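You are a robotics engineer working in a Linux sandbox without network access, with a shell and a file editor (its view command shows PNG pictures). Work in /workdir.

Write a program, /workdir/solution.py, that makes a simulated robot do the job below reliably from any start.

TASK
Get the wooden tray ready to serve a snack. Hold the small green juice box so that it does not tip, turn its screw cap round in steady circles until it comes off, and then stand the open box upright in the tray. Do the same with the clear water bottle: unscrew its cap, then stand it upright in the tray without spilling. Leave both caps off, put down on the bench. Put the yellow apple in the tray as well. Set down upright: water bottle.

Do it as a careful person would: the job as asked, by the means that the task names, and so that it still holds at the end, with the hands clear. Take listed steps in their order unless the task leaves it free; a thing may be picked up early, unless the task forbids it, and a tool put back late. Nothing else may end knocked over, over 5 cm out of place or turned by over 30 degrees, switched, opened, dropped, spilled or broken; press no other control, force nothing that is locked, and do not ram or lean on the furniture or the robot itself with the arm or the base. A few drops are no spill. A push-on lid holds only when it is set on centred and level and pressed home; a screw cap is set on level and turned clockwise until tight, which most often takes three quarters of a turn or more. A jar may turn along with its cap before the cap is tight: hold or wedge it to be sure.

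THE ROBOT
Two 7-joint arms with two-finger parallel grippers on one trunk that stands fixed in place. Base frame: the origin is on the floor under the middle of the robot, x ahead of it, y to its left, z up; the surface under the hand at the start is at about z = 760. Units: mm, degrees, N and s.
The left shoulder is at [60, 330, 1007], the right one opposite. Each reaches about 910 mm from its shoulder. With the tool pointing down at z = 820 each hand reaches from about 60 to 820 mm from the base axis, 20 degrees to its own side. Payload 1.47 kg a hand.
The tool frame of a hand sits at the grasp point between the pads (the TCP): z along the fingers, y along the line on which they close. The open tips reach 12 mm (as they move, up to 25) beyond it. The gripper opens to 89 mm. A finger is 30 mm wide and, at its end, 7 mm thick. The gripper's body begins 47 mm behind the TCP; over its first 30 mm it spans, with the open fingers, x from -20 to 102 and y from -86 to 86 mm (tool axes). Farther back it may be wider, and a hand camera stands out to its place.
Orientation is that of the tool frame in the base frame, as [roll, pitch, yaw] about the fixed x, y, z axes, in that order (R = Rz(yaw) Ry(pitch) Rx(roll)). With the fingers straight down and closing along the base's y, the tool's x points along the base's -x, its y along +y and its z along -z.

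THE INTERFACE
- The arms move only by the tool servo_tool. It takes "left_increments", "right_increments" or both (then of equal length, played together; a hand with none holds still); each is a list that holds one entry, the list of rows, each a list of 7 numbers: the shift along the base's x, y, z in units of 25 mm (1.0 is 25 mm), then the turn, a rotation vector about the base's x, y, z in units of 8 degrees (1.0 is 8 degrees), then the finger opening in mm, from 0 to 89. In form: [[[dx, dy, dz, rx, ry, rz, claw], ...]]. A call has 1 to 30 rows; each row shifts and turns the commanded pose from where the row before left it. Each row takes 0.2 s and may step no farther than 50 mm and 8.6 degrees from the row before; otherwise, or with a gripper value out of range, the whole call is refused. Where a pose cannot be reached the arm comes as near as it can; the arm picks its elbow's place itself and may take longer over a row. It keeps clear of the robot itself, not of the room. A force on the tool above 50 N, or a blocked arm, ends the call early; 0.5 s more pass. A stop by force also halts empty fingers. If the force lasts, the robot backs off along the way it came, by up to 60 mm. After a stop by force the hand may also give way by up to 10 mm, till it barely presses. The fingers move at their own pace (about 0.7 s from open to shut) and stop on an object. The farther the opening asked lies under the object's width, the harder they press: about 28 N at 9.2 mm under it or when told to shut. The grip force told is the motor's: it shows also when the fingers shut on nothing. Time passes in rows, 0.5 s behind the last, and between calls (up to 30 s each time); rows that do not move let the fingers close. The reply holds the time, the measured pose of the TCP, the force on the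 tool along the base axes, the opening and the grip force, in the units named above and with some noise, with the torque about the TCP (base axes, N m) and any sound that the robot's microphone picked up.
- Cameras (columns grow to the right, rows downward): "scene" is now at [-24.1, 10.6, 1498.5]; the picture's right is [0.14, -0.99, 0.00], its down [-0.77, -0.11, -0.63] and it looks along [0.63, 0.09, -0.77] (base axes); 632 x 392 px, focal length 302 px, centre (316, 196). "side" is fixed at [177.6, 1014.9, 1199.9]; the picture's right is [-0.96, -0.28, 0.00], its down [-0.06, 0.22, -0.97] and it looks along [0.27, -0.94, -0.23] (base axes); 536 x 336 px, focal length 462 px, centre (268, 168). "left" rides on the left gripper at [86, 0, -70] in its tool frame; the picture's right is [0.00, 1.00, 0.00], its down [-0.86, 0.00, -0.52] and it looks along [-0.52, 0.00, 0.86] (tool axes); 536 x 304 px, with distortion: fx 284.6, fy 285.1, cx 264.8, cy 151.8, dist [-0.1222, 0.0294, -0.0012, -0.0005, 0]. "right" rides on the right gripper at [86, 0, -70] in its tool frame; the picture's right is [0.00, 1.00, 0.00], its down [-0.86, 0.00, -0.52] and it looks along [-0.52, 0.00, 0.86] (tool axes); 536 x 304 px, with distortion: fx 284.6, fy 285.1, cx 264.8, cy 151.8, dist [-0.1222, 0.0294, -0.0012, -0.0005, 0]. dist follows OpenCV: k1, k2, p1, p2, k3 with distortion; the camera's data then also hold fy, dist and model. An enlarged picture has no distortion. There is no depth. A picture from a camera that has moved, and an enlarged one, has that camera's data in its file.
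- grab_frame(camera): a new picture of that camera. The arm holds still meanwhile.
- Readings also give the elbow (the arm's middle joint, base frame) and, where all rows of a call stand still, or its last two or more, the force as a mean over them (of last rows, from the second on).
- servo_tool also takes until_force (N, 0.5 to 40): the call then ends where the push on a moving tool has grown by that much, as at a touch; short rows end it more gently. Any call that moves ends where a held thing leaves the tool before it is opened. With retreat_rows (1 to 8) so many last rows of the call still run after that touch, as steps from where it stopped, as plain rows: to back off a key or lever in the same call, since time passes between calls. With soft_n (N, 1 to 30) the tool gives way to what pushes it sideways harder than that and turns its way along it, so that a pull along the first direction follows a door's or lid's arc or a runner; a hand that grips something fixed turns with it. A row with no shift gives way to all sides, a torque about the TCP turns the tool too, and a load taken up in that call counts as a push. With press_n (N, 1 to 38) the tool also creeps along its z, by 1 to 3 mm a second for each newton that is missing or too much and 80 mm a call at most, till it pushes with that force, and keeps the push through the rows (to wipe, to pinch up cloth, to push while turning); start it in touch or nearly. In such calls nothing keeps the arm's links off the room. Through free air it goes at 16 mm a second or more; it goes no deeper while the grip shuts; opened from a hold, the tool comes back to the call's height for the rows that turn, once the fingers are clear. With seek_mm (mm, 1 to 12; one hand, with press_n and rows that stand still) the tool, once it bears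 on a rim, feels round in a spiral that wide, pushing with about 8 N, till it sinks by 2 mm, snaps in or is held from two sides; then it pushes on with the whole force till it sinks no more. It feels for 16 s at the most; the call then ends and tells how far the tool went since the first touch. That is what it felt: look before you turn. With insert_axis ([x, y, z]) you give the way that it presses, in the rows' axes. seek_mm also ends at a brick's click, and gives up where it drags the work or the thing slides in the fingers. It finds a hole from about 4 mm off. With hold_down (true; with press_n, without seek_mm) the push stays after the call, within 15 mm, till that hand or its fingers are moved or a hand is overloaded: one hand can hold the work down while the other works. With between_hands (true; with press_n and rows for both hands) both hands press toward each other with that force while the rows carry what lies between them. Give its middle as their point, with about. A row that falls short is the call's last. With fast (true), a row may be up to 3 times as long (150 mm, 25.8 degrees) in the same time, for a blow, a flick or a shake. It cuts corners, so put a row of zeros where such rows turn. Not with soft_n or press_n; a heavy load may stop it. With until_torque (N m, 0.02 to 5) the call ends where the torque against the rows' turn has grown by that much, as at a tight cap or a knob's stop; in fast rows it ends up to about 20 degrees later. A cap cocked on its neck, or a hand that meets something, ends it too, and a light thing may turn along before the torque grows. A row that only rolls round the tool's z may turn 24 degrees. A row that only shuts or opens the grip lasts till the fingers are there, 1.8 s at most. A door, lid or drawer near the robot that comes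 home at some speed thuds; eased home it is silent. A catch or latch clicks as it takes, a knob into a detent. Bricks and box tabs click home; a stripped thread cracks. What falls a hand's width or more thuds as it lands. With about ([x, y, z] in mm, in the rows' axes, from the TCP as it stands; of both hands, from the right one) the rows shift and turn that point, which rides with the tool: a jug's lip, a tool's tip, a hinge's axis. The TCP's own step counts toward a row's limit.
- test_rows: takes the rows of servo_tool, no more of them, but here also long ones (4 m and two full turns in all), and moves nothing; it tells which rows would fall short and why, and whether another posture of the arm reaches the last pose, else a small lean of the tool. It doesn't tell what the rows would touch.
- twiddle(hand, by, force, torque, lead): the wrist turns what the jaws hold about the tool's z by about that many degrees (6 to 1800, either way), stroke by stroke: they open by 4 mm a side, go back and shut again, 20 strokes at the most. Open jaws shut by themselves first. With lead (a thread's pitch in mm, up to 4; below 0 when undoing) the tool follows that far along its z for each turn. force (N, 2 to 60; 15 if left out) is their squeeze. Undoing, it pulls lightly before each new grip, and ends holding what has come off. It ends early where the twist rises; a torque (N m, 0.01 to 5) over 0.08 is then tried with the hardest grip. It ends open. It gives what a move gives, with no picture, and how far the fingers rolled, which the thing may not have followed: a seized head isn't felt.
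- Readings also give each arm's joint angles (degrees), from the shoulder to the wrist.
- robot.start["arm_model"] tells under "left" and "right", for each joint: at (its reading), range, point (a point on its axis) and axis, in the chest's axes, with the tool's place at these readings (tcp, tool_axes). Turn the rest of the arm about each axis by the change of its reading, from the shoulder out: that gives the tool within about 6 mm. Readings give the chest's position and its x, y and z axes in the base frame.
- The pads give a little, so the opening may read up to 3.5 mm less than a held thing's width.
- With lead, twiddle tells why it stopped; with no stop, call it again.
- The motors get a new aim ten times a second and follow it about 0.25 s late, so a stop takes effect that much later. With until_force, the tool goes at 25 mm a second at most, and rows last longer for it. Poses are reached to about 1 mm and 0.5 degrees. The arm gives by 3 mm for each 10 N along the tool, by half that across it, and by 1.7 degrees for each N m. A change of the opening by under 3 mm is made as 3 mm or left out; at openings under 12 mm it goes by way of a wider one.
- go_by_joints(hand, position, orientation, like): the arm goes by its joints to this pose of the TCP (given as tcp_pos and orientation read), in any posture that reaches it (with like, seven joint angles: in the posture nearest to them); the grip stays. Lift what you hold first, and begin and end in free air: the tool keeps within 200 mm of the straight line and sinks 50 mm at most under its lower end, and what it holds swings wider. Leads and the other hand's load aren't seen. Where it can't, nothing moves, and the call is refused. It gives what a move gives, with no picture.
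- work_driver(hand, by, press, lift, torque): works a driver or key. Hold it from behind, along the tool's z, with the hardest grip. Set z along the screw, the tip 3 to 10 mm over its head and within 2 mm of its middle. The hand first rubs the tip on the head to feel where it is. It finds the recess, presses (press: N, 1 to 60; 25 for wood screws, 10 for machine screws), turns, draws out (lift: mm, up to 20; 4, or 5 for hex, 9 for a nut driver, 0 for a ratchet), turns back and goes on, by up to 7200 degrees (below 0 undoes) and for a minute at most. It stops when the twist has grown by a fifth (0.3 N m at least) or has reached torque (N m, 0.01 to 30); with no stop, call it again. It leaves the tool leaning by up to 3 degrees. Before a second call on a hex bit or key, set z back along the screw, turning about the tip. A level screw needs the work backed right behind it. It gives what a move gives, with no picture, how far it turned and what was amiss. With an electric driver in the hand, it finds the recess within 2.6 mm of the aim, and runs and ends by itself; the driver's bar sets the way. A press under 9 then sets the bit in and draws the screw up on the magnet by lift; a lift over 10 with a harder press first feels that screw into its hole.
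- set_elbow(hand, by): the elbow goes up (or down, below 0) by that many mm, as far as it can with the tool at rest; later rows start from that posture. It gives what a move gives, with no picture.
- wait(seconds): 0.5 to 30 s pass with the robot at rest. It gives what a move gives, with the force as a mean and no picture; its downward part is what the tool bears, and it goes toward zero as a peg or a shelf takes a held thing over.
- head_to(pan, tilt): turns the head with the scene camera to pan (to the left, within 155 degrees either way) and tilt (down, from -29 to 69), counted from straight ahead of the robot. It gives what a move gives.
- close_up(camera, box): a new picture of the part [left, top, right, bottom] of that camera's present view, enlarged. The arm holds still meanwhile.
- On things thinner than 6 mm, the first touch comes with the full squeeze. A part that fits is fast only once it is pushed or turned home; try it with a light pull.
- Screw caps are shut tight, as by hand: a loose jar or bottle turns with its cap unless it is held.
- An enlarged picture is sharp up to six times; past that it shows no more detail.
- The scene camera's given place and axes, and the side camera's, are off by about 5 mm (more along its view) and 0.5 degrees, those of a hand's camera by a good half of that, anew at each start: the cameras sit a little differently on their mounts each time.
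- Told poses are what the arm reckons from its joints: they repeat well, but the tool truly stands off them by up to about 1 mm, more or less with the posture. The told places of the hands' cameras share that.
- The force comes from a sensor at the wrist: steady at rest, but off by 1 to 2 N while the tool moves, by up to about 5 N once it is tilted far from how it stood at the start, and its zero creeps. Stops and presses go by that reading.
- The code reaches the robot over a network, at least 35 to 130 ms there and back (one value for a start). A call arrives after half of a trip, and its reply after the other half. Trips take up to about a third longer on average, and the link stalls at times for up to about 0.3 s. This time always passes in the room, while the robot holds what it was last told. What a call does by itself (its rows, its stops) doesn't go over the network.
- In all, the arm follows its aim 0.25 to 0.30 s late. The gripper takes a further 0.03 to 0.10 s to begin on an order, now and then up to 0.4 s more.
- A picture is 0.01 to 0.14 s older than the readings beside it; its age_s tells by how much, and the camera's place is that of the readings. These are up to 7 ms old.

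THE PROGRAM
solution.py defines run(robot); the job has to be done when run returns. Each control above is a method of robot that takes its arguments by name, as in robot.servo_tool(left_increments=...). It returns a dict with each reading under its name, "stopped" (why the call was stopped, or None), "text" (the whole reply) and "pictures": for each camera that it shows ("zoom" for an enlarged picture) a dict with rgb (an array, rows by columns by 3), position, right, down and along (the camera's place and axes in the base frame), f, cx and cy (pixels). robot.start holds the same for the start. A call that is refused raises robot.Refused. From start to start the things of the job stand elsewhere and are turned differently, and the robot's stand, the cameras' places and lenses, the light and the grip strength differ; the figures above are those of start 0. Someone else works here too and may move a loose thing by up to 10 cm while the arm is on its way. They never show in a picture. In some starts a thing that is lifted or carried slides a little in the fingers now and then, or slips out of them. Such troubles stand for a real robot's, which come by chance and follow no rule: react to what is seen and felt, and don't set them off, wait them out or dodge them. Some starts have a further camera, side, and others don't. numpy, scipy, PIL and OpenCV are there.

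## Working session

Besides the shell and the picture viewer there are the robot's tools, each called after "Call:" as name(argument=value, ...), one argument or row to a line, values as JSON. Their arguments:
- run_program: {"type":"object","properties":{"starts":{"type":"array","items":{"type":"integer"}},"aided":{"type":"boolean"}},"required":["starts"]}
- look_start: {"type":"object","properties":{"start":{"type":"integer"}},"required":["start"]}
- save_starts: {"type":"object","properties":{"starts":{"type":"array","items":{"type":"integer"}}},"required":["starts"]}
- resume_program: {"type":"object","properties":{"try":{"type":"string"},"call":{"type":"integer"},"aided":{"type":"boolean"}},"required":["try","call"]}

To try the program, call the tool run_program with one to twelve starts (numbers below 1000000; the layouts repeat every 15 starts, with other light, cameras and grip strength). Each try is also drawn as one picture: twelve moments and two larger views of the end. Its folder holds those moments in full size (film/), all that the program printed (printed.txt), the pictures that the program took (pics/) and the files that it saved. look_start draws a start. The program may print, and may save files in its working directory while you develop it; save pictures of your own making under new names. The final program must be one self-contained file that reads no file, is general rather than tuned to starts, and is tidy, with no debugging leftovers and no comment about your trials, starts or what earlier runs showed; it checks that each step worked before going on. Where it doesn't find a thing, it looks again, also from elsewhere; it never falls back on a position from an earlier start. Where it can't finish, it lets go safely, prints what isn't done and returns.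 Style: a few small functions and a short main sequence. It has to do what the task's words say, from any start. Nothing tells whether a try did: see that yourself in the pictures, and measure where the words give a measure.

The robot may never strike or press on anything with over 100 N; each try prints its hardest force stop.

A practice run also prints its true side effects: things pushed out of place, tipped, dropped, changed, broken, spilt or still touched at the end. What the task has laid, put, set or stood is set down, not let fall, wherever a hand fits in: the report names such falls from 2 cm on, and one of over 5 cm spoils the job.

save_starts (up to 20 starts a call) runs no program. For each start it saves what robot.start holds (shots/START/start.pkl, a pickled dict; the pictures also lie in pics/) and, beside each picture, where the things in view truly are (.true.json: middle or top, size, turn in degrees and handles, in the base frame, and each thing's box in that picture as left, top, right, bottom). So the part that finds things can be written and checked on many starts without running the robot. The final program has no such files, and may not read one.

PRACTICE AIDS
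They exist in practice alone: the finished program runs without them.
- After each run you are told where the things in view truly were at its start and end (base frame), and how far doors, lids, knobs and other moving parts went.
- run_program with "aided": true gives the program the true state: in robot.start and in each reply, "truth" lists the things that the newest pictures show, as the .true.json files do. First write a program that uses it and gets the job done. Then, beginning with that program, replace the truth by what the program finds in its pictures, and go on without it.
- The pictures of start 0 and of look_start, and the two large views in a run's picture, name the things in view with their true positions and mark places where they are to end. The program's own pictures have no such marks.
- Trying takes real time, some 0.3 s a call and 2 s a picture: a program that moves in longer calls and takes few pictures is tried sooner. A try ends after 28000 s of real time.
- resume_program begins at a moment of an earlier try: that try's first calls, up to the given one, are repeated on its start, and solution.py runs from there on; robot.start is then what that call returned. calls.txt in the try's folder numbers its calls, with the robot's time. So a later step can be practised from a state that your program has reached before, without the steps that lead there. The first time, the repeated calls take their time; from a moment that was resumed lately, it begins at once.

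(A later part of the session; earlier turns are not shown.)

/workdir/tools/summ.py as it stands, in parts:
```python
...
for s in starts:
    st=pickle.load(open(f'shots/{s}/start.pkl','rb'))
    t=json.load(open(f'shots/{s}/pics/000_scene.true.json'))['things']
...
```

```bash
cd /workdir; ls -R runs/002_start10 | head -60; cat runs/002_start10/calls.txt | cut -c1-300; head -120 runs/002_start10/printed.txt | cut -c1-600
```

```text
runs/002_start10:
calls.txt
film
film.png
log.pkl
pics
printed.txt
solution.py

runs/002_start10/film:
00_0s.png
01_0s.png
02_6s.png
03_6s.png
04_6s.png
05_6s.png
06_12s.png
07_12s.png
08_12s.png
09_12s.png
10_15s.png
11_15s.png

runs/002_start10/pics:
000_left.json
000_left.png
000_right.json
000_right.png
000_scene.json
000_scene.png
000_side.json
000_side.png
002_zoom.json
002_zoom.png
005_zoom.json
005_zoom.png
007_zoom.json
007_zoom.png
010_zoom.json
010_zoom.png
013_right.json
013_right.png
1 2.6 s servo_tool
2 2.7 s close_up
3 6.2 s servo_tool
4 6.3 s close_up
5 9.1 s servo_tool
6 9.2 s close_up
7 12.0 s servo_tool
8 12.1 s close_up
9 12.2 s test_rows
10 14.6 s twiddle
11 14.7 s grab_frame
['Refused', 'start']
1.6697416305541992 t: 2.6
left_tcp_pos: [340.0, 194.5, 1214.4]
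left_orientation: [179.9, -0.1, 180.0]
left_force: [0.0, 0.0, -0.1]
left_torque: [-0.01, -0.01, 0.0]
left_opening: 88.8
left_gripper_force: 0.1
left_joint angles: [56.3, -26.7, -19.1, 98.9, -8.9, 106.6, -143.5]
left_elbow: [26.1, 412.0, 1291.0]
right_tcp_pos: [428.1, -220.6, 957.5]
right_orientation: [180.0, -0.1, 179.8]
right_force: [0.0, 0.2, 0.2]
right_torque: [-0.03, 0.0, 0.01]
right_opening: 88.8
right_gripper_force: 0.1
right_joint angles: [59.2, -20.5, -39.2, 134.4, -14.3, 62.6, -151.3]
right_elbow: [56.1, -402.1, 1296.0]
right joints allow a turn about the tool's z of: [340.0, -60.0]
chest position: [0.0, 0.1, 1007.0]
chest axes: [[1.0, 0.0, 0.0], [0.0, 1.0, 0.0], [0.0, 0.0, 1.0]] ['stopped', 'text', 't', 'left_tcp_pos', 'left_orientation', 'left_force', 'left_torque', 'left_opening', 'left_gripper_force', 'left_joint angles', 'left_elbow', 'right_tcp_pos', 'right_orientation', 'right_force', 'right_torque', 'right_opening', 'right_gripper_force', 'right_joint angles', 'right_elbow', "right joints allow a turn about the tool's z of", 'chest position', 'chest axes', 'truth', 'pictures'] []
zoom 0.436920166015625 1.60 times; it has an f, cx and cy of its own {'position': array([ 332.9, -893.3, 1229.5]), 'right': array([ 0.978 , -0.2085,  0.    ]), 'down': array([-0.0666, -0.3127, -0.9475]), 'along': array([ 0.1975,  0.9267, -0.3197]), 'f': 651.6, 'cx': 312.8, 'cy': 244.8, 'age_s': 0.041, 'rgb': (336, 536, 3)}
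t: 6.2
left_tcp_pos: [340.1, 194.5, 1214.4]
left_orientation: [179.9, -0.1, 180.0]
left_force: [0.0, 0.1, -0.3]
left_torque: [0.0, 0.0, 0.0]
left_opening: 88.8
left_gripper_force: 0.0
left_joint angles: [56.3, -26.7, -19.1, 98.8, -8.9, 106.6, -143.5]
left_elbow: [26.1, 412.0, 1291.0]
right_tcp_pos: [426.6, -220.4, 959.0]
right_orientation: [179.8, -0.1, -103.8]
right_force: [-0.1, -0.1, 0.0]
right_torque: [0.02, -0.02, 0.0]
right_opening: 88.8
right_gripper_force: 0.1
right_joint angles: [144.9, -115.5, -38.2, 125.2, -83.8, 146.0, -175.2]
right_elbow: [309.0, -466.0, 918.0]
right hand out of reach, approached as far as the arm can: row 10 (row 10: joint 2, 7 at its end (1 is at the shoulder); short by 1.0 mm and 4.0 degrees)
right joints allow a turn about the tool's z of: [360.0, 0.0]
chest position: [0.0, 0.1, 1007.0]
chest axes: [[1.0, 0.0, 0.0], [0.0, 1.0, 0.0], [0.0, 0.0, 1.0]]
zoom 0.40685248374938965 1.60 times; it has an f, cx and cy of its own {'position': array([ 332.9, -893.3, 1229.5]), 'right': array([ 0.978 , -0.2085,  0.    ]), 'down': array([-0.0666, -0.3127, -0.9475]), 'along': array([ 0.1975,  0.9267, -0.3197]), 'f': 651.6, 'cx': 314.4, 'cy': 246.4, 'age_s': 0.04, 'rgb': (336, 536, 3)}
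t: 9.1
left_tcp_pos: [340.1, 194.5, 1214.4]
left_orientation: [179.9, -0.1, 180.0]
left_force: [0.1, 0.0, -0.3]
left_mean force: [0.0, 0.05, -0.3]
left_torque: [0.0, 0.02, 0.0]
left_opening: 88.8
left_gripper_force: 0.0
left_joint angles: [56.3, -26.7, -19.1, 98.8, -8.9, 106.6, -143.5]
left_elbow: [26.1, 412.0, 1291.0]
right_tcp_pos: [427.5, -219.0, 958.1]
right_orientation: [179.8, -0.1, -103.8]
right_force: [-0.2, 0.0, 0.0]
right_mean force: [0.1, 0.08, -0.02]
right_torque: [0.0, -0.05, 0.01]
right_opening: 30.0
right_gripper_force: 0.0
right_joint angles: [145.0, -115.6, -38.4, 125.2, -84.1, 145.8, -175.4]
right_elbow: [309.9, -465.0, 917.9]
right joints allow a turn about the tool's z of: [360.0, 0.0]
chest position: [0.0, 0.1, 1007.0]
chest axes: [[1.0, 0.0, 0.0], [0.0, 1.0, 0.0], [0.0, 0.0, 1.0]]
zoom 0.330308198928833 1.60 times; it has an f, cx and cy of its own {'position': array([ 332.9, -893.3, 1229.5]), 'right': array([ 0.978 , -0.2085,  0.    ]), 'down': array([-0.0666, -0.3127, -0.9475]), 'along': array([ 0.1975,  0.9267, -0.3197]), 'f': 651.6, 'cx': 314.4, 'cy': 246.4, 'age_s': 0.023, 'rgb': (336, 536, 3)}
zoom 0.4403262138366699 1.60 times; it has an f, cx and cy of its own {'position': array([ 332.9, -893.3, 1229.5]), 'right': array([ 0.978 , -0.2085,  0.    ]), 'down': array([-0.0666, -0.3127, -0.9475]), 'along': array([ 0.1975,  0.9267, -0.3197]), 'f': 651.6, 'cx': 314.4, 'cy': 246.4, 'age_s': 0.029, 'rgb': (336, 536, 3)}
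right hand would fall short: row 2, 3 (row 2: joint 1 at its end (1 is at the shoulder); short by 185.0 mm and 0.0 degrees; no clear posture reaches the last pose from here) ['stopped', 'text', 'right hand would fall short', 'truth', 'pictures']
t: 14.6
left_tcp_pos: [340.1, 194.5, 1214.4]
left_orientation: [179.9, -0.1, 180.0]
left_force: [-0.1, 0.0, -0.4]
left_mean force: [-0.07, 0.08, -0.42]
left_torque: [0.0, -0.01, 0.0]
left_opening: 88.8
left_gripper_force: 0.1
left_joint angles: [56.3, -26.7, -19.1, 98.8, -8.9, 106.6, -143.5]
left_elbow: [26.1, 412.0, 1291.0]
right_tcp_pos: [427.1, -219.7, 958.1]
right_orientation: [-179.9, -0.3, 168.2]
right_force: [-0.2, 0.0, 0.2]
right_mean force: [-0.03, 0.02, 0.05]
right_torque: [-0.01, -0.03, 0.0]
right_opening: 0.0
right_gripper_force: 22.8
right_joint angles: [123.6, -93.3, -56.3, 126.8, -70.7, 118.7, -93.8]
right_elbow: [259.1, -551.0, 1019.1]
chest position: [0.0, 0.1, 1007.0]
chest axes: [[1.0, 0.0, 0.0], [0.0, 1.0, 0.0], [0.0, 0.0, 1.0]]
fingers rolled: 0.0
strokes: 0
stopped: the jaws are shut, and hold nothing ['stopped', 'text', 't', 'left_tcp_pos', 'left_orientation', 'left_force', 'left_mean force', 'left_torque', 'left_opening', 'left_gripper_force', 'left_joint angles', 'left_elbow', 'right_tcp_pos', 'right_orientation', 'right_force', 'right_mean force', 'right_torque', 'right_opening', 'right_gripper_force', 'right_joint angles', 'right_elbow', 'chest position', 'chest axes', 'fingers rolled', 'strokes', 'truth', 'pictures']
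taken ['stopped', 'text', 'taken', 'truth', 'pictures']
```

View /workdir/runs/002_start10/film.png

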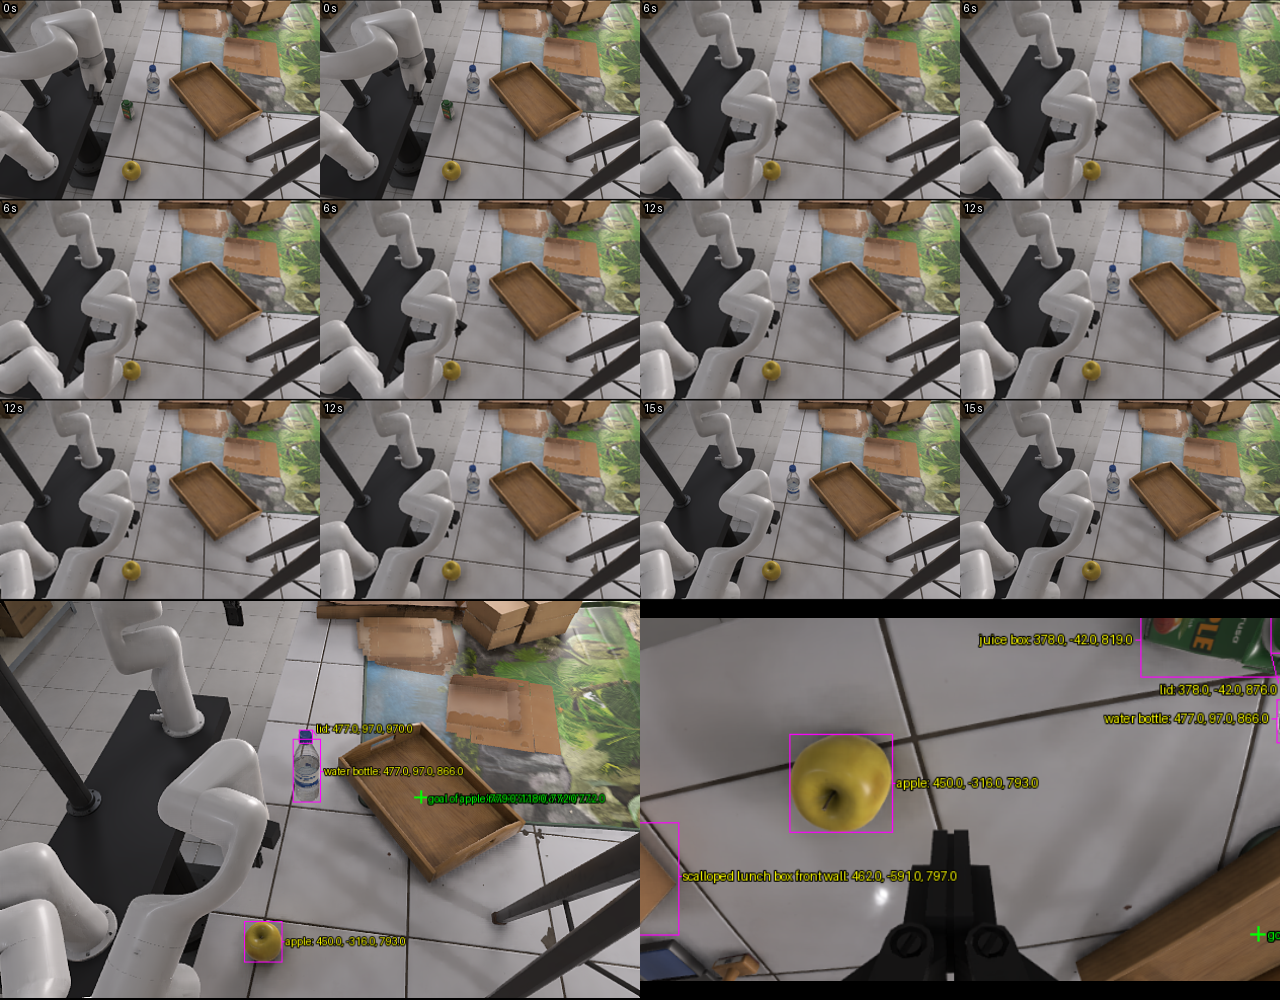

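```bash
cd /workdir; python3 - <<'E'
import pickle,numpy as np,cv2
from scipy.spatial.transform import Rotation as Rot
log=pickle.load(open('runs/002_start10/log.pkl','rb'))
poses=[([428.1,-220.6,957.5],[180,-0.1,179.8]),([426.6, -220.4, 959.0],[179.8, -0.1, -103.8]),([427.5, -219.0, 958.1],[179.8, -0.1, -103.8]),([427.1, -219.7, 958.1],[-179.9, -0.3, 168.2])]
ims=[]
for z,(p,o) in zip(log,poses):
    c=z['pictures']['zoom']; im=cv2.resize(c['rgb'],None,fx=2,fy=2,interpolation=cv2.INTER_CUBIC)
    im=(255*(im/255.)**0.6).astype(np.uint8)
    R=Rot.from_euler('xyz',o,degrees=True).as_matrix()
    def pr(q):
        d=np.array(p)+R@q-c['position']; zz=d@c['along']
        return int(2*(c['cx']+c['f']*(d@c['right'])/zz)),int(2*(c['cy']+c['f']*(d@c['down'])/zz))
    ax=0 if abs(o[2])>150 else 1
    for a in range(-100,101,20):
        for zz in range(-240,41,20):
            q=np.zeros(3);q[ax]=a;q[2]=zz
            cv2.circle(im,pr(q),2,(255,0,0) if a%100==0 and zz%100==0 else (0,255,0),-1)
    ims.append(im)
cv2.imwrite('view/g.png',np.vstack([np.hstack(ims[:2]),np.hstack(ims[2:])])[:,:,::-1])
E
```

```text
(no output)
```

View /workdir/view/g.png

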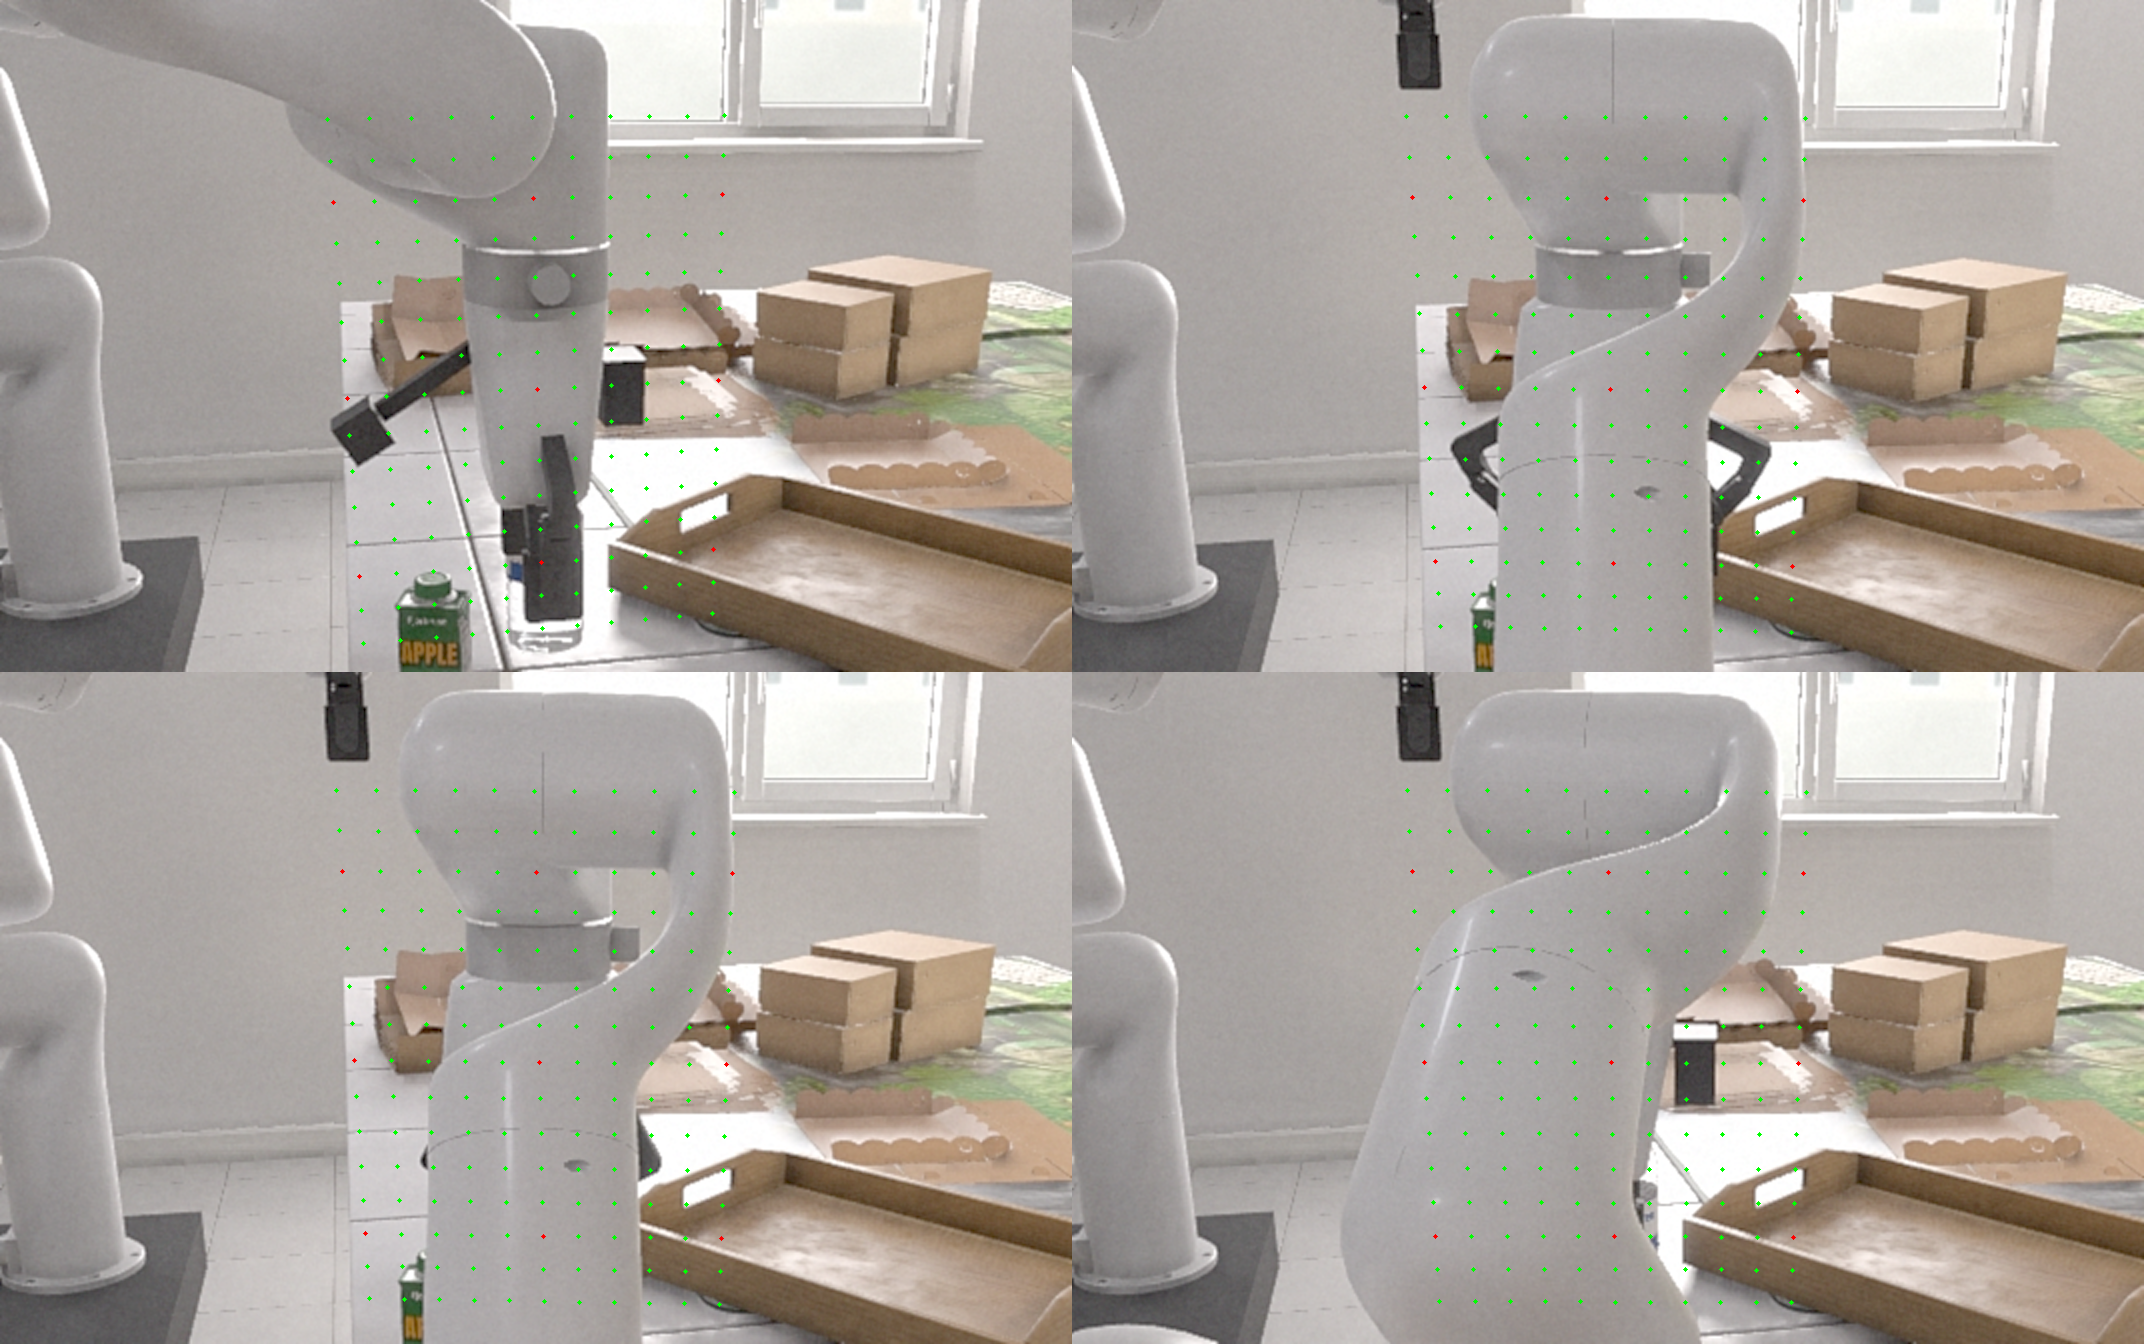

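```bash
cd /workdir; cat > tools/ortho.py <<'E'
import pickle,numpy as np,cv2
def project(c,P):
    d=P-c['position']; z=d@c['along']; x=d@c['right']/z; y=d@c['down']/z
    ok=z>1
    if 'dist' in c and c['dist'] is not None:
        k1,k2,p1,p2,k3=c['dist']; r2=x*x+y*y; g=1+k1*r2+k2*r2**2+k3*r2**3
        x,y=x*g+2*p1*x*y+p2*(r2+2*x*x), y*g+p1*(r2+2*y*y)+2*p2*x*y
    return np.where(ok,c['cx']+c['f']*x,-1), np.where(ok,c['cy']+c.get('fy',c['f'])*y,-1)
def ortho(c,z=760,res=3,xr=(100,1300),yr=(-900,900)):
    X,Y=np.meshgrid(np.arange(xr[1],xr[0],-res),np.arange(yr[1],yr[0],-res),indexing='ij')
    u,v=project(c,np.stack([X,Y,np.full(X.shape,z)],-1).astype(float))
    return cv2.remap(c['rgb'],u.astype('f4'),v.astype('f4'),cv2.INTER_LINEAR)
if __name__=='__main__':
    ims=[]
    for s in (0,1,5,8,9,10,12,13,7):
        st=pickle.load(open(f'shots/{s}/start.pkl','rb'))
        im=ortho(st['pictures']['scene'])
        for x in range(200,1300,200):
            for y in range(-800,900,200):
                cv2.circle(im,((900-y)//3,(1300-x)//3),2,(255,0,0),-1)
        cv2.putText(im,str(s),(5,20),0,0.7,(255,255,0),2)
        ims.append(im)
    cv2.imwrite('view/o.png',np.vstack([np.hstack(ims[i:i+3]) for i in (0,3,6)])[:,:,::-1])
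E
python3 tools/ortho.py
```

```text
(no output)
```

View /workdir/view/o.png

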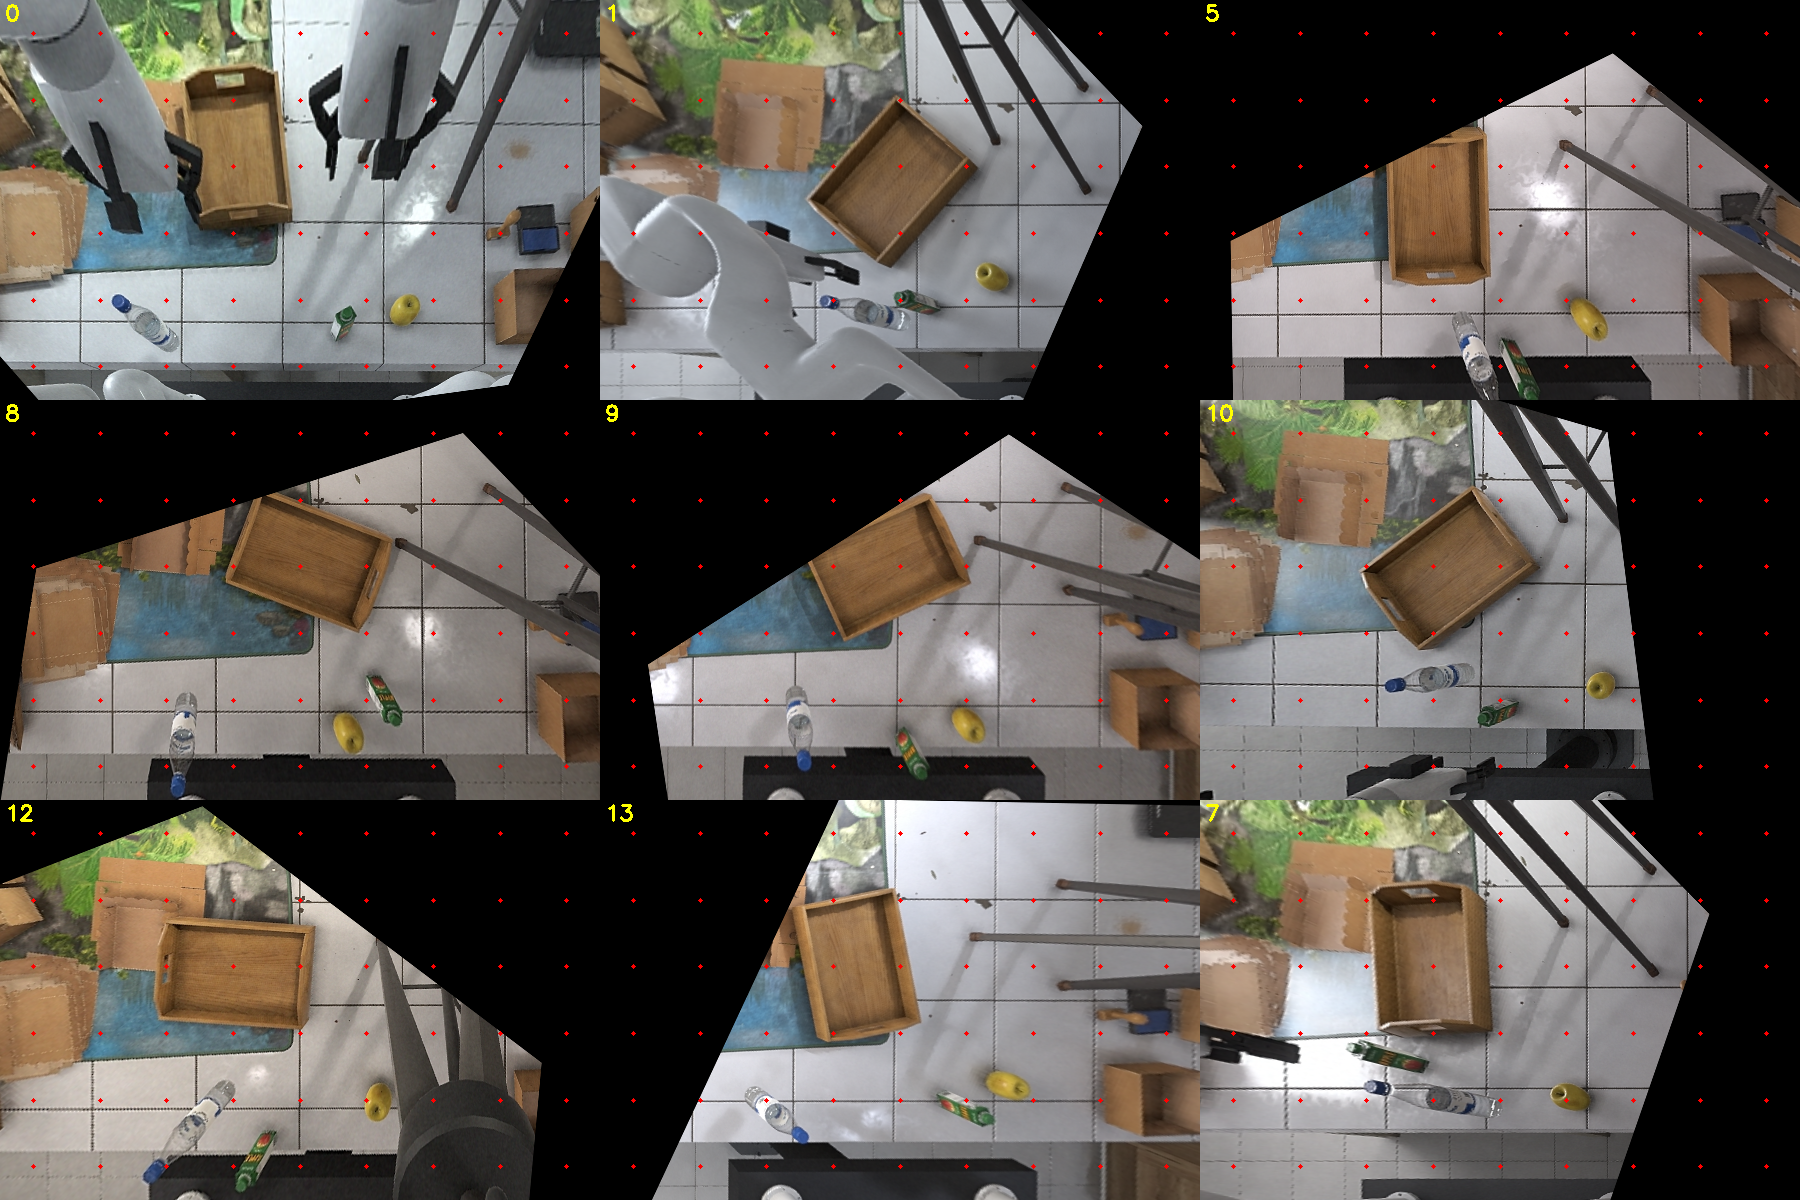

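```bash
cd /workdir; cat > tools/kin.py <<'E'
import numpy as np
from scipy.spatial.transform import Rotation as Rot
BENCH=760.
def tool_pose(point, heading, pitch):
    """Fingers point along `heading`, `pitch` degrees below level, camera side up."""
    h,p=np.radians(heading),np.radians(pitch)
    z=np.array([np.cos(h)*np.cos(p),np.sin(h)*np.cos(p),-np.sin(p)])
    x=np.array([np.cos(h)*np.sin(p),np.sin(h)*np.sin(p),np.cos(p)])
    T=np.eye(4); T[:3,:3]=np.c_[x,np.cross(z,x),z]; T[:3,3]=point
    return T
def pose_of(r,hand):
    T=np.eye(4); T[:3,:3]=Rot.from_euler('xyz',r[hand+'_orientation'],degrees=True).as_matrix(); T[:3,3]=r[hand+'_tcp_pos']
    return T
class Arm:
    def __init__(s,start,hand):
        m=start['arm_model'][hand]
        s.at=np.radians(m['at']); s.low,s.high=np.radians(m['range']).T
        s.point=np.array(m['point'])+start['chest position']
        s.axis=np.array(m['axis']); s.axis/=np.linalg.norm(s.axis,axis=1)[:,None]
        s.tool=pose_of(start,hand)
        s.K=np.array([np.cross(np.eye(3),a) for a in s.axis])
        P,A=s.point,s.axis
        fore=A[4]*np.sign(A[4]@(P[4]-P[3]))
        balls=[(1,P[1]+(P[2]-P[1])*t,70) for t in (0.4,0.7,1)]+[(2,P[3]+A[3]*t,60) for t in(-45,0,45)]
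        balls+=[(3,P[4]-fore*t,55) for t in (330,280,230,180,130)]
        balls+=[(4,P[4]-fore*70-A[5]*50,45),(4,P[4]-A[5]*55,50),(5,P[4]+A[5]*15,48)]
        tl=[(0,0,z,42) for z in (-270,-235,-200,-165)]+[(0,y,z,40) for y in(-18,18) for z in (-125,-90)]
        tl+=[(-45,y,z,17) for y in(-10,10) for z in(-92,-112)]+[(92,y,-79,20) for y in (-12,12)]+[(60,0,-105,14)]
        balls+=[(6,s.tool[:3,:3]@b[:3]+s.tool[:3,3],b[3]) for b in tl]
        s.link=np.array([b[0] for b in balls]); s.centre=np.array([np.r_[b[1],1] for b in balls]); s.radius=np.array([b[2] for b in balls],float)
    def links(s,q):
        d=(q-s.at)[...,None,None]
        T=np.zeros(q.shape+(4,4)); T[...,3,3]=1
        R=np.eye(3)+np.sin(d)*s.K+(1-np.cos(d))*(s.K@s.K)
        T[...,:3,:3]=R; T[...,:3,3]=s.point-(R@s.point[:,:,None])[...,0]
        for j in range(1,7): T[...,j,:,:]=T[...,j-1,:,:]@T[...,j,:,:]
        return T
    def fk(s,q): return s.links(q)[...,6,:,:]@s.tool
    def balls(s,q):
        return (s.links(q)[...,s.link,:3,:]@s.centre[:,:,None])[...,0]
    def jac(s,q):
        L=s.links(q); T=L[:,6]@s.tool
        ax=(L[...,:3,:3]@s.axis[:,:,None])[...,0]
        pt=(L[...,:3,:3]@s.point[:,:,None])[...,0]+L[...,:3,3]
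        J=np.concatenate([np.cross(ax,T[:,None,:3,3]-pt)/300,ax],-1).transpose(0,2,1)
        return T,J
    def solve(s,q,goal,steps=30):
        q=np.array(q,float)
        for _ in range(steps):
            T,J=s.jac(q)
            e=np.c_[(goal[...,:3,3]-T[:,:3,3])/300,Rot.from_matrix(goal[...,:3,:3]@T[:,:3,:3].transpose(0,2,1)).as_rotvec()]
            dq=(J.transpose(0,2,1)@np.linalg.solve(J@J.transpose(0,2,1)+1e-3*np.eye(6),e[...,None]))[...,0]
            dq*=np.minimum(1,0.4/(np.abs(dq).max(1,keepdims=True)+1e-9))
            q=np.clip(q+dq,s.low,s.high)
        return q,np.linalg.norm(e,axis=1)*300
E
cat > tools/t1.py <<'E'
import pickle,sys,time; sys.path.insert(0,'tools')
from kin import *
np.set_printoptions(precision=0,suppress=True,linewidth=200)
st=pickle.load(open('shots/10/start.pkl','rb'))
A={h:Arm(st,h) for h in('left','right')}
a=A['right']
print(a.fk(np.radians([59.2, -20.5, -39.2, 134.4, -14.3, 62.6, -151.3]))[:3,3],[428.1, -220.6, 957.5])
print(a.fk(np.radians([144.9, -115.5, -38.2, 125.2, -83.8, 146.0, -175.2]))[:3,3],[426.6, -220.4, 959.0])
print('zero',a.fk(np.zeros(7))[:3],A['left'].fk(np.zeros(7))[:3])
q,e=a.solve(a.at[None],tool_pose([428.1, -220.6, 957.5],180,90)); 
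q=a.at[None]
for t in np.linspace(0,1,20):
    q,e=a.solve(q,tool_pose(a.tool[:3,3]*(1-t)+t*np.array([428.1, -220.6, 957.5]),180,90),4)
print(np.degrees(q),e)
rng=np.random.default_rng(0)
for hand,sg in (('right',1),('left',-1)):
  a=A[hand]
  for p in ([320,0],[400,-200*sg],[400,0],[400,200*sg],[500,0],[420,350*sg],[400,-400*sg]):
    print(hand,p)
    for hd in range(-30,151,30):
        G=tool_pose([*p,820],hd*sg,8)
        q,e=a.solve(rng.uniform(a.low,a.high,(300,7))*0.7,G,40)
        q=q[e<1]
        if not len(q): continue
        B=a.balls(q); cl=(B[...,2]-a.radius-BENCH)[:,:15].min(1)
        lim=np.degrees(np.minimum(q-a.low,a.high-q).min(1))
        fr=(np.abs(np.degrees(q[:,0]))<110)&(np.abs(np.degrees(q[:,2]))<110)
        sc=np.minimum(cl,40)+np.minimum(lim,40)+100*fr; i=sc.argmax()
        print('   ',hd*sg,len(q),np.degrees(q[i]),int(cl[i]),int(lim[i]),B[i,4])
E
time python3 tools/t1.py
```

```text
[ 428. -221.  957.] [428.1, -220.6, 957.5]
[ 427. -221.  959.] [426.6, -220.4, 959.0]
zero [[  -1.    0.   -0.  -41.]
 [  -0.   -1.   -0. -330.]
 [  -0.   -0.    1. 1889.]] [[  -1.   -0.    0.  -41.]
 [   0.   -1.    0.  330.]
 [   0.    0.    1. 1889.]]
[[  60.  -21.  -40.  134.  -15.   63. -151.]] [0.]
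right [320, 0]
    -30 158 [104.  39. -22. 121. -56.  82. 154.] 55 20 [  23. -109. 1203.]
    0 160 [  33.   40.   52.  144. -107.  109.  165.] 55 10 [ 218. -180. 1210.]
    30 98 [-41.  94.  49. 164. 148.  96.  97.] 40 16 [ 305. -489.  950.]
    60 69 [-68.  94.  56. 156. 147.  32.  95.] 38 24 [ 211. -582.  959.]
    90 141 [  96.   55.  -64.  157.  139.  121. -151.] 55 23 [  80.  -73. 1155.]
    120 162 [ -52.   76.   66.  137.   13.   39. -123.] 39 41 [ 274. -530. 1057.]
    150 124 [ -20.   61.   49.  108.   23.   79. -133.] 55 41 [ 329. -387. 1120.]
right [400, -200]
    -30 175 [-35. 104.  56. 159. 161. 156. 105.] 49 14 [ 312. -454.  909.]
    0 128 [-78.  89.  37. 172. 136.  96.  98.] 42 8 [ 151. -611.  970.]
    30 96 [-96.  63.  58. 168. 131.  47. 129.] 55 12 [  78. -606. 1117.]
    60 144 [  67.   63.  -66.  165.  139.  134. -152.] 55 16 [ 211. -100. 1120.]
    90 160 [ -91.   69.   64.  145.   16.   43. -128.] 48 36 [ 101. -613. 1089.]
    120 122 [ -65.   63.   56.  119.   13.   76. -130.] 50 45 [ 217. -559. 1114.]
    150 105 [ -38.   65.   47.   94.    7.  104. -135.] 55 40 [ 304. -473. 1098.]
right [400, 0]
    -30 141 [  14.   82.   72.  119. -127.  147.  147.] 55 28 [ 332. -211. 1032.]
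    0 166 [-32. -88. 107. 145. -42.   4. 146.] 55 28 [-164. -134. 1003.]
    30 86 [-47.  90.  58. 156. 156.  81. 101.] 46 18 [ 292. -514.  977.]
    60 109 [-54.  71.  65. 147. 141.  37. 129.] 55 33 [ 267. -531. 1080.]
    90 182 [  83.   60.  -64.  143.  135.  121. -147.] 55 28 [ 137.  -73. 1135.]
    120 156 [ -43.   71.   63.  120.   21.   51. -126.] 44 46 [ 301. -490. 1077.]
    150 88 [ -10.   65.   40.   86.   25.   93. -132.] 54 42 [ 344. -347. 1095.]
right [400, 200]
    -30 88 [ 64.  74.  32.  59. -98. 115. 133.] 55 41 [ 162.  -53. 1044.]
    0 180 [  33.   69.   57.  104. -135.  113.  134.] 55 40 [ 273. -137. 1085.]
    30 133 [  32.   45.   38.  123. -148.   79.  148.] 55 26 [ 242. -178. 1187.]
    60 115 [-16.  83.  68. 123. 163.  47. 113.] 55 11 [ 355. -366. 1022.]
    90 175 [  86.   50.  -45.  121.  145.   87. -143.] 55 30 [ 115.  -84. 1166.]
    120 121 [  -4.   69.   54.   98.   48.   46. -133.] 55 41 [ 347. -309. 1084.]
    150 106 [  33.   78.    4.   44.   65.  105. -127.] 45 40 [ 307. -164. 1017.]
right [500, 0]
    -30 159 [   8.   77.   67.  112. -134.  133.  137.] 55 37 [ 340. -240. 1052.]
    0 164 [   4.   47.   51.  135. -139.   98.  147.] 55 27 [ 294. -272. 1181.]
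    30 116 [ 108.   52.  -57.  140. -158.   57. -143.] 55 17 [  26.  -79. 1164.]
    60 139 [  71.   39.  -45.  141.  153.   85. -152.] 55 22 [ 163. -141. 1213.]
    90 174 [ -49.   79.   70.  125.   39.   21. -136.] 55 38 [ 287. -518. 1045.]
    120 96 [ -21.   63.   42.   94.   40.   72. -133.] 55 42 [ 333. -394. 1107.]
    150 92 [  13.   83.    6.   34.   52.  123. -129.] 50 34 [ 348. -258.  989.]
right [420, 350]
    0 102 [ 80.  78.  -2.  45. -87.  75. 122.] 55 39 [ 115.  -38. 1016.]
    30 135 [  61.   57.   14.   84. -133.   60.  143.] 55 32 [ 181.  -84. 1124.]
    60 99 [  98.   64.  -44.   89. -170.   40. -148.] 55 5 [  59.  -48. 1102.]
    90 162 [  64.   56.  -13.   86.  137.   57. -146.] 55 29 [ 191.  -93. 1130.]
    120 99 [  31.   77.   34.   55.   62.   57. -124.] 40 41 [ 299. -154. 1031.]
right [400, -400]
    -30 129 [ 108.   54.  -62.  168. -117.   42. -147.] 55 12 [  29.  -77. 1161.]
    0 96 [-86.  20.  40. 176. 135.  80. 163.] 55 5 [ 102. -464. 1269.]
    30 151 [  34.   71.  -66.  166.  140.  143. -151.] 55 15 [ 322. -210. 1082.]
    60 163 [-105.   42.   51.  142.   47.   62. -153.] 55 21 [  44. -555. 1201.]
    90 153 [ -95.   58.   53.  120.   16.   79. -134.] 55 40 [  80. -599. 1133.]
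    120 107 [ -79.   74.   59.   96.   -4.  104. -126.] 44 44 [ 157. -606. 1063.]
    150 105 [ -58.   79.   59.   77.  -16.  127. -132.] 54 38 [ 252. -556. 1035.]
left [320, 0]
    30 165 [105.  40. -23. 121. -56.  81. 154.] 55 21 [  20.  108. 1202.]
    0 150 [  18.   56.   64.  146. -119.  126.  158.] 55 17 [ 289.  204. 1150.]
    -30 99 [  34.   22.   36.  163. -141.   90.  171.] 55 4 [ 165.  223. 1264.]
    -60 71 [-40.  46.  59. 163. 145.  63. 143.] 55 18 [ 265.  443. 1190.]
    -90 151 [  99.   59.  -65.  158.  143.  124. -148.] 55 23 [  68.   64. 1140.]
    -120 171 [ -52.   76.   66.  137.   14.   39. -123.] 55 42 [ 275.  530. 1057.]
    -150 111 [ -30.   72.   60.  109.    9.   75. -122.] 55 45 [ 332.  432. 1071.]
left [400, 200]
    30 177 [ -27.   89.   67.  159. -157.  156.  135.] 55 18 [343. 421. 990.]
    0 127 [ 102.   22.  -44.  169. -123.   72. -168.] 55 7 [  64.  180. 1264.]
    -30 82 [-90.  55.  58. 170. 132.  54. 135.] 55 11 [ 103.  586. 1154.]
    -60 138 [  66.   62.  -66.  165.  138.  134. -153.] 55 16 [ 212.  103. 1125.]
    -90 141 [ -87.   62.   63.  144.   27.   46. -137.] 55 36 [ 120.  597. 1123.]
    -120 128 [ -70.   71.   62.  120.    5.   74. -122.] 55 46 [ 200.  583. 1077.]
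    -150 88 [ -46.   75.   59.   94.   -3.  103. -125.] 55 43 [ 293.  509. 1057.]
left [400, 0]
    30 148 [109.  47. -39. 118. -56.  68. 148.] 55 27 [  13.   90. 1176.]
    0 165 [   2.   61.   64.  145. -139.  122.  144.] 55 30 [ 326.  273. 1127.]
    -30 94 [  -1.   31.   48.  158. -165.   87.  158.] 55 9 [ 243.  294. 1239.]
    -60 101 [-55.  74.  65. 147. 142.  35. 126.] 44 33 [ 265.  538. 1066.]
    -90 168 [ -61.   89.   71.  145.   27.    5. -133.] 55 29 [246. 562. 995.]
    -120 161 [ -43.   71.   62.  120.   23.   51. -126.] 55 47 [ 301.  488. 1081.]
    -150 83 [ -16.   70.   49.   87.   18.   90. -127.] 55 47 [ 347.  371. 1076.]
left [400, -200]
    30 105 [ 80.  70.  -1.  59. -71. 100. 132.] 53 43 [ 110.   41. 1058.]
    0 181 [  33.   70.   58.  104. -136.  114.  133.] 55 38 [ 275.  138. 1081.]
    -30 147 [  28.   47.   42.  123. -150.   81.  145.] 55 25 [ 256.  186. 1178.]
    -60 123 [ 25.  38.  30. 126. 171.  60. 165.] 55 3 [ 246.  215. 1209.]
    -90 171 [  86.   50.  -45.  121.  145.   87. -143.] 55 30 [ 115.   85. 1167.]
    -120 105 [  -5.   70.   56.   98.   46.   45. -132.] 55 42 [ 348.  313. 1079.]
    -150 73 [  35.   78.   -1.   45.   70.  107. -127.] 55 40 [ 304.  160. 1018.]
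left [500, 0]
    30 173 [108.  63. -55. 112. -47.  49. 137.] 55 37 [  14.   56. 1112.]
    0 167 [   1.   51.   55.  135. -142.  101.  145.] 55 30 [ 306.  284. 1168.]
    -30 124 [  12.   28.   26.  143. -172.   73.  166.] 55 2 [ 232.  269. 1242.]
    -60 135 [-45.  67.  65. 131. 133.  31. 147.] 55 28 [ 289.  495. 1101.]
    -90 177 [  71.   68.  -63.  125.  138.  121. -138.] 55 36 [ 195.   80. 1095.]
    -120 102 [ -20.   62.   42.   94.   41.   73. -133.] 55 41 [ 333.  392. 1109.]
    -150 97 [  13.   83.    7.   35.   51.  122. -130.] 55 35 [349. 259. 991.]
left [420, -350]
    0 127 [ 79.  78.  -1.  44. -88.  76. 122.] 37 39 [ 116.   38. 1014.]
    -30 157 [  54.   59.   25.   85. -138.   65.  139.] 55 36 [ 205.   94. 1116.]
    -60 112 [ -63. -102.  100.   86. -167.   31.  -97.] 40 7 [-22.  52. 939.]
    -90 160 [  76.   60.  -30.   87.  146.   64. -138.] 55 29 [ 150.   68. 1116.]
    -120 76 [  62.   77.  -35.   56.  124.   88. -122.] 55 40 [ 224.   83. 1030.]
left [400, 400]
    30 124 [ 110.   57.  -63.  168. -117.   38. -145.] 55 13 [  16.   70. 1144.]
    0 103 [ 109.   85.  -34.  174. -129.   66.  -98.] 41 7 [ -8.  41. 989.]
    -30 155 [  29.   62.  -67.  164.  128.  136. -160.] 55 15 [ 317.  241. 1129.]
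    -60 173 [-104.   41.   50.  142.   48.   62. -154.] 55 21 [  48.  553. 1204.]
    -90 140 [ -98.   63.   57.  120.   11.   78. -130.] 55 44 [  64.  607. 1116.]
    -120 113 [ -80.   74.   59.   97.   -4.  104. -126.] 55 44 [ 156.  606. 1062.]
    -150 114 [ -59.   79.   59.   77.  -16.  127. -132.] 55 38 [ 251.  556. 1036.]
real	0m4.358s
user	0m4.398s
sys	0m0.088s
```

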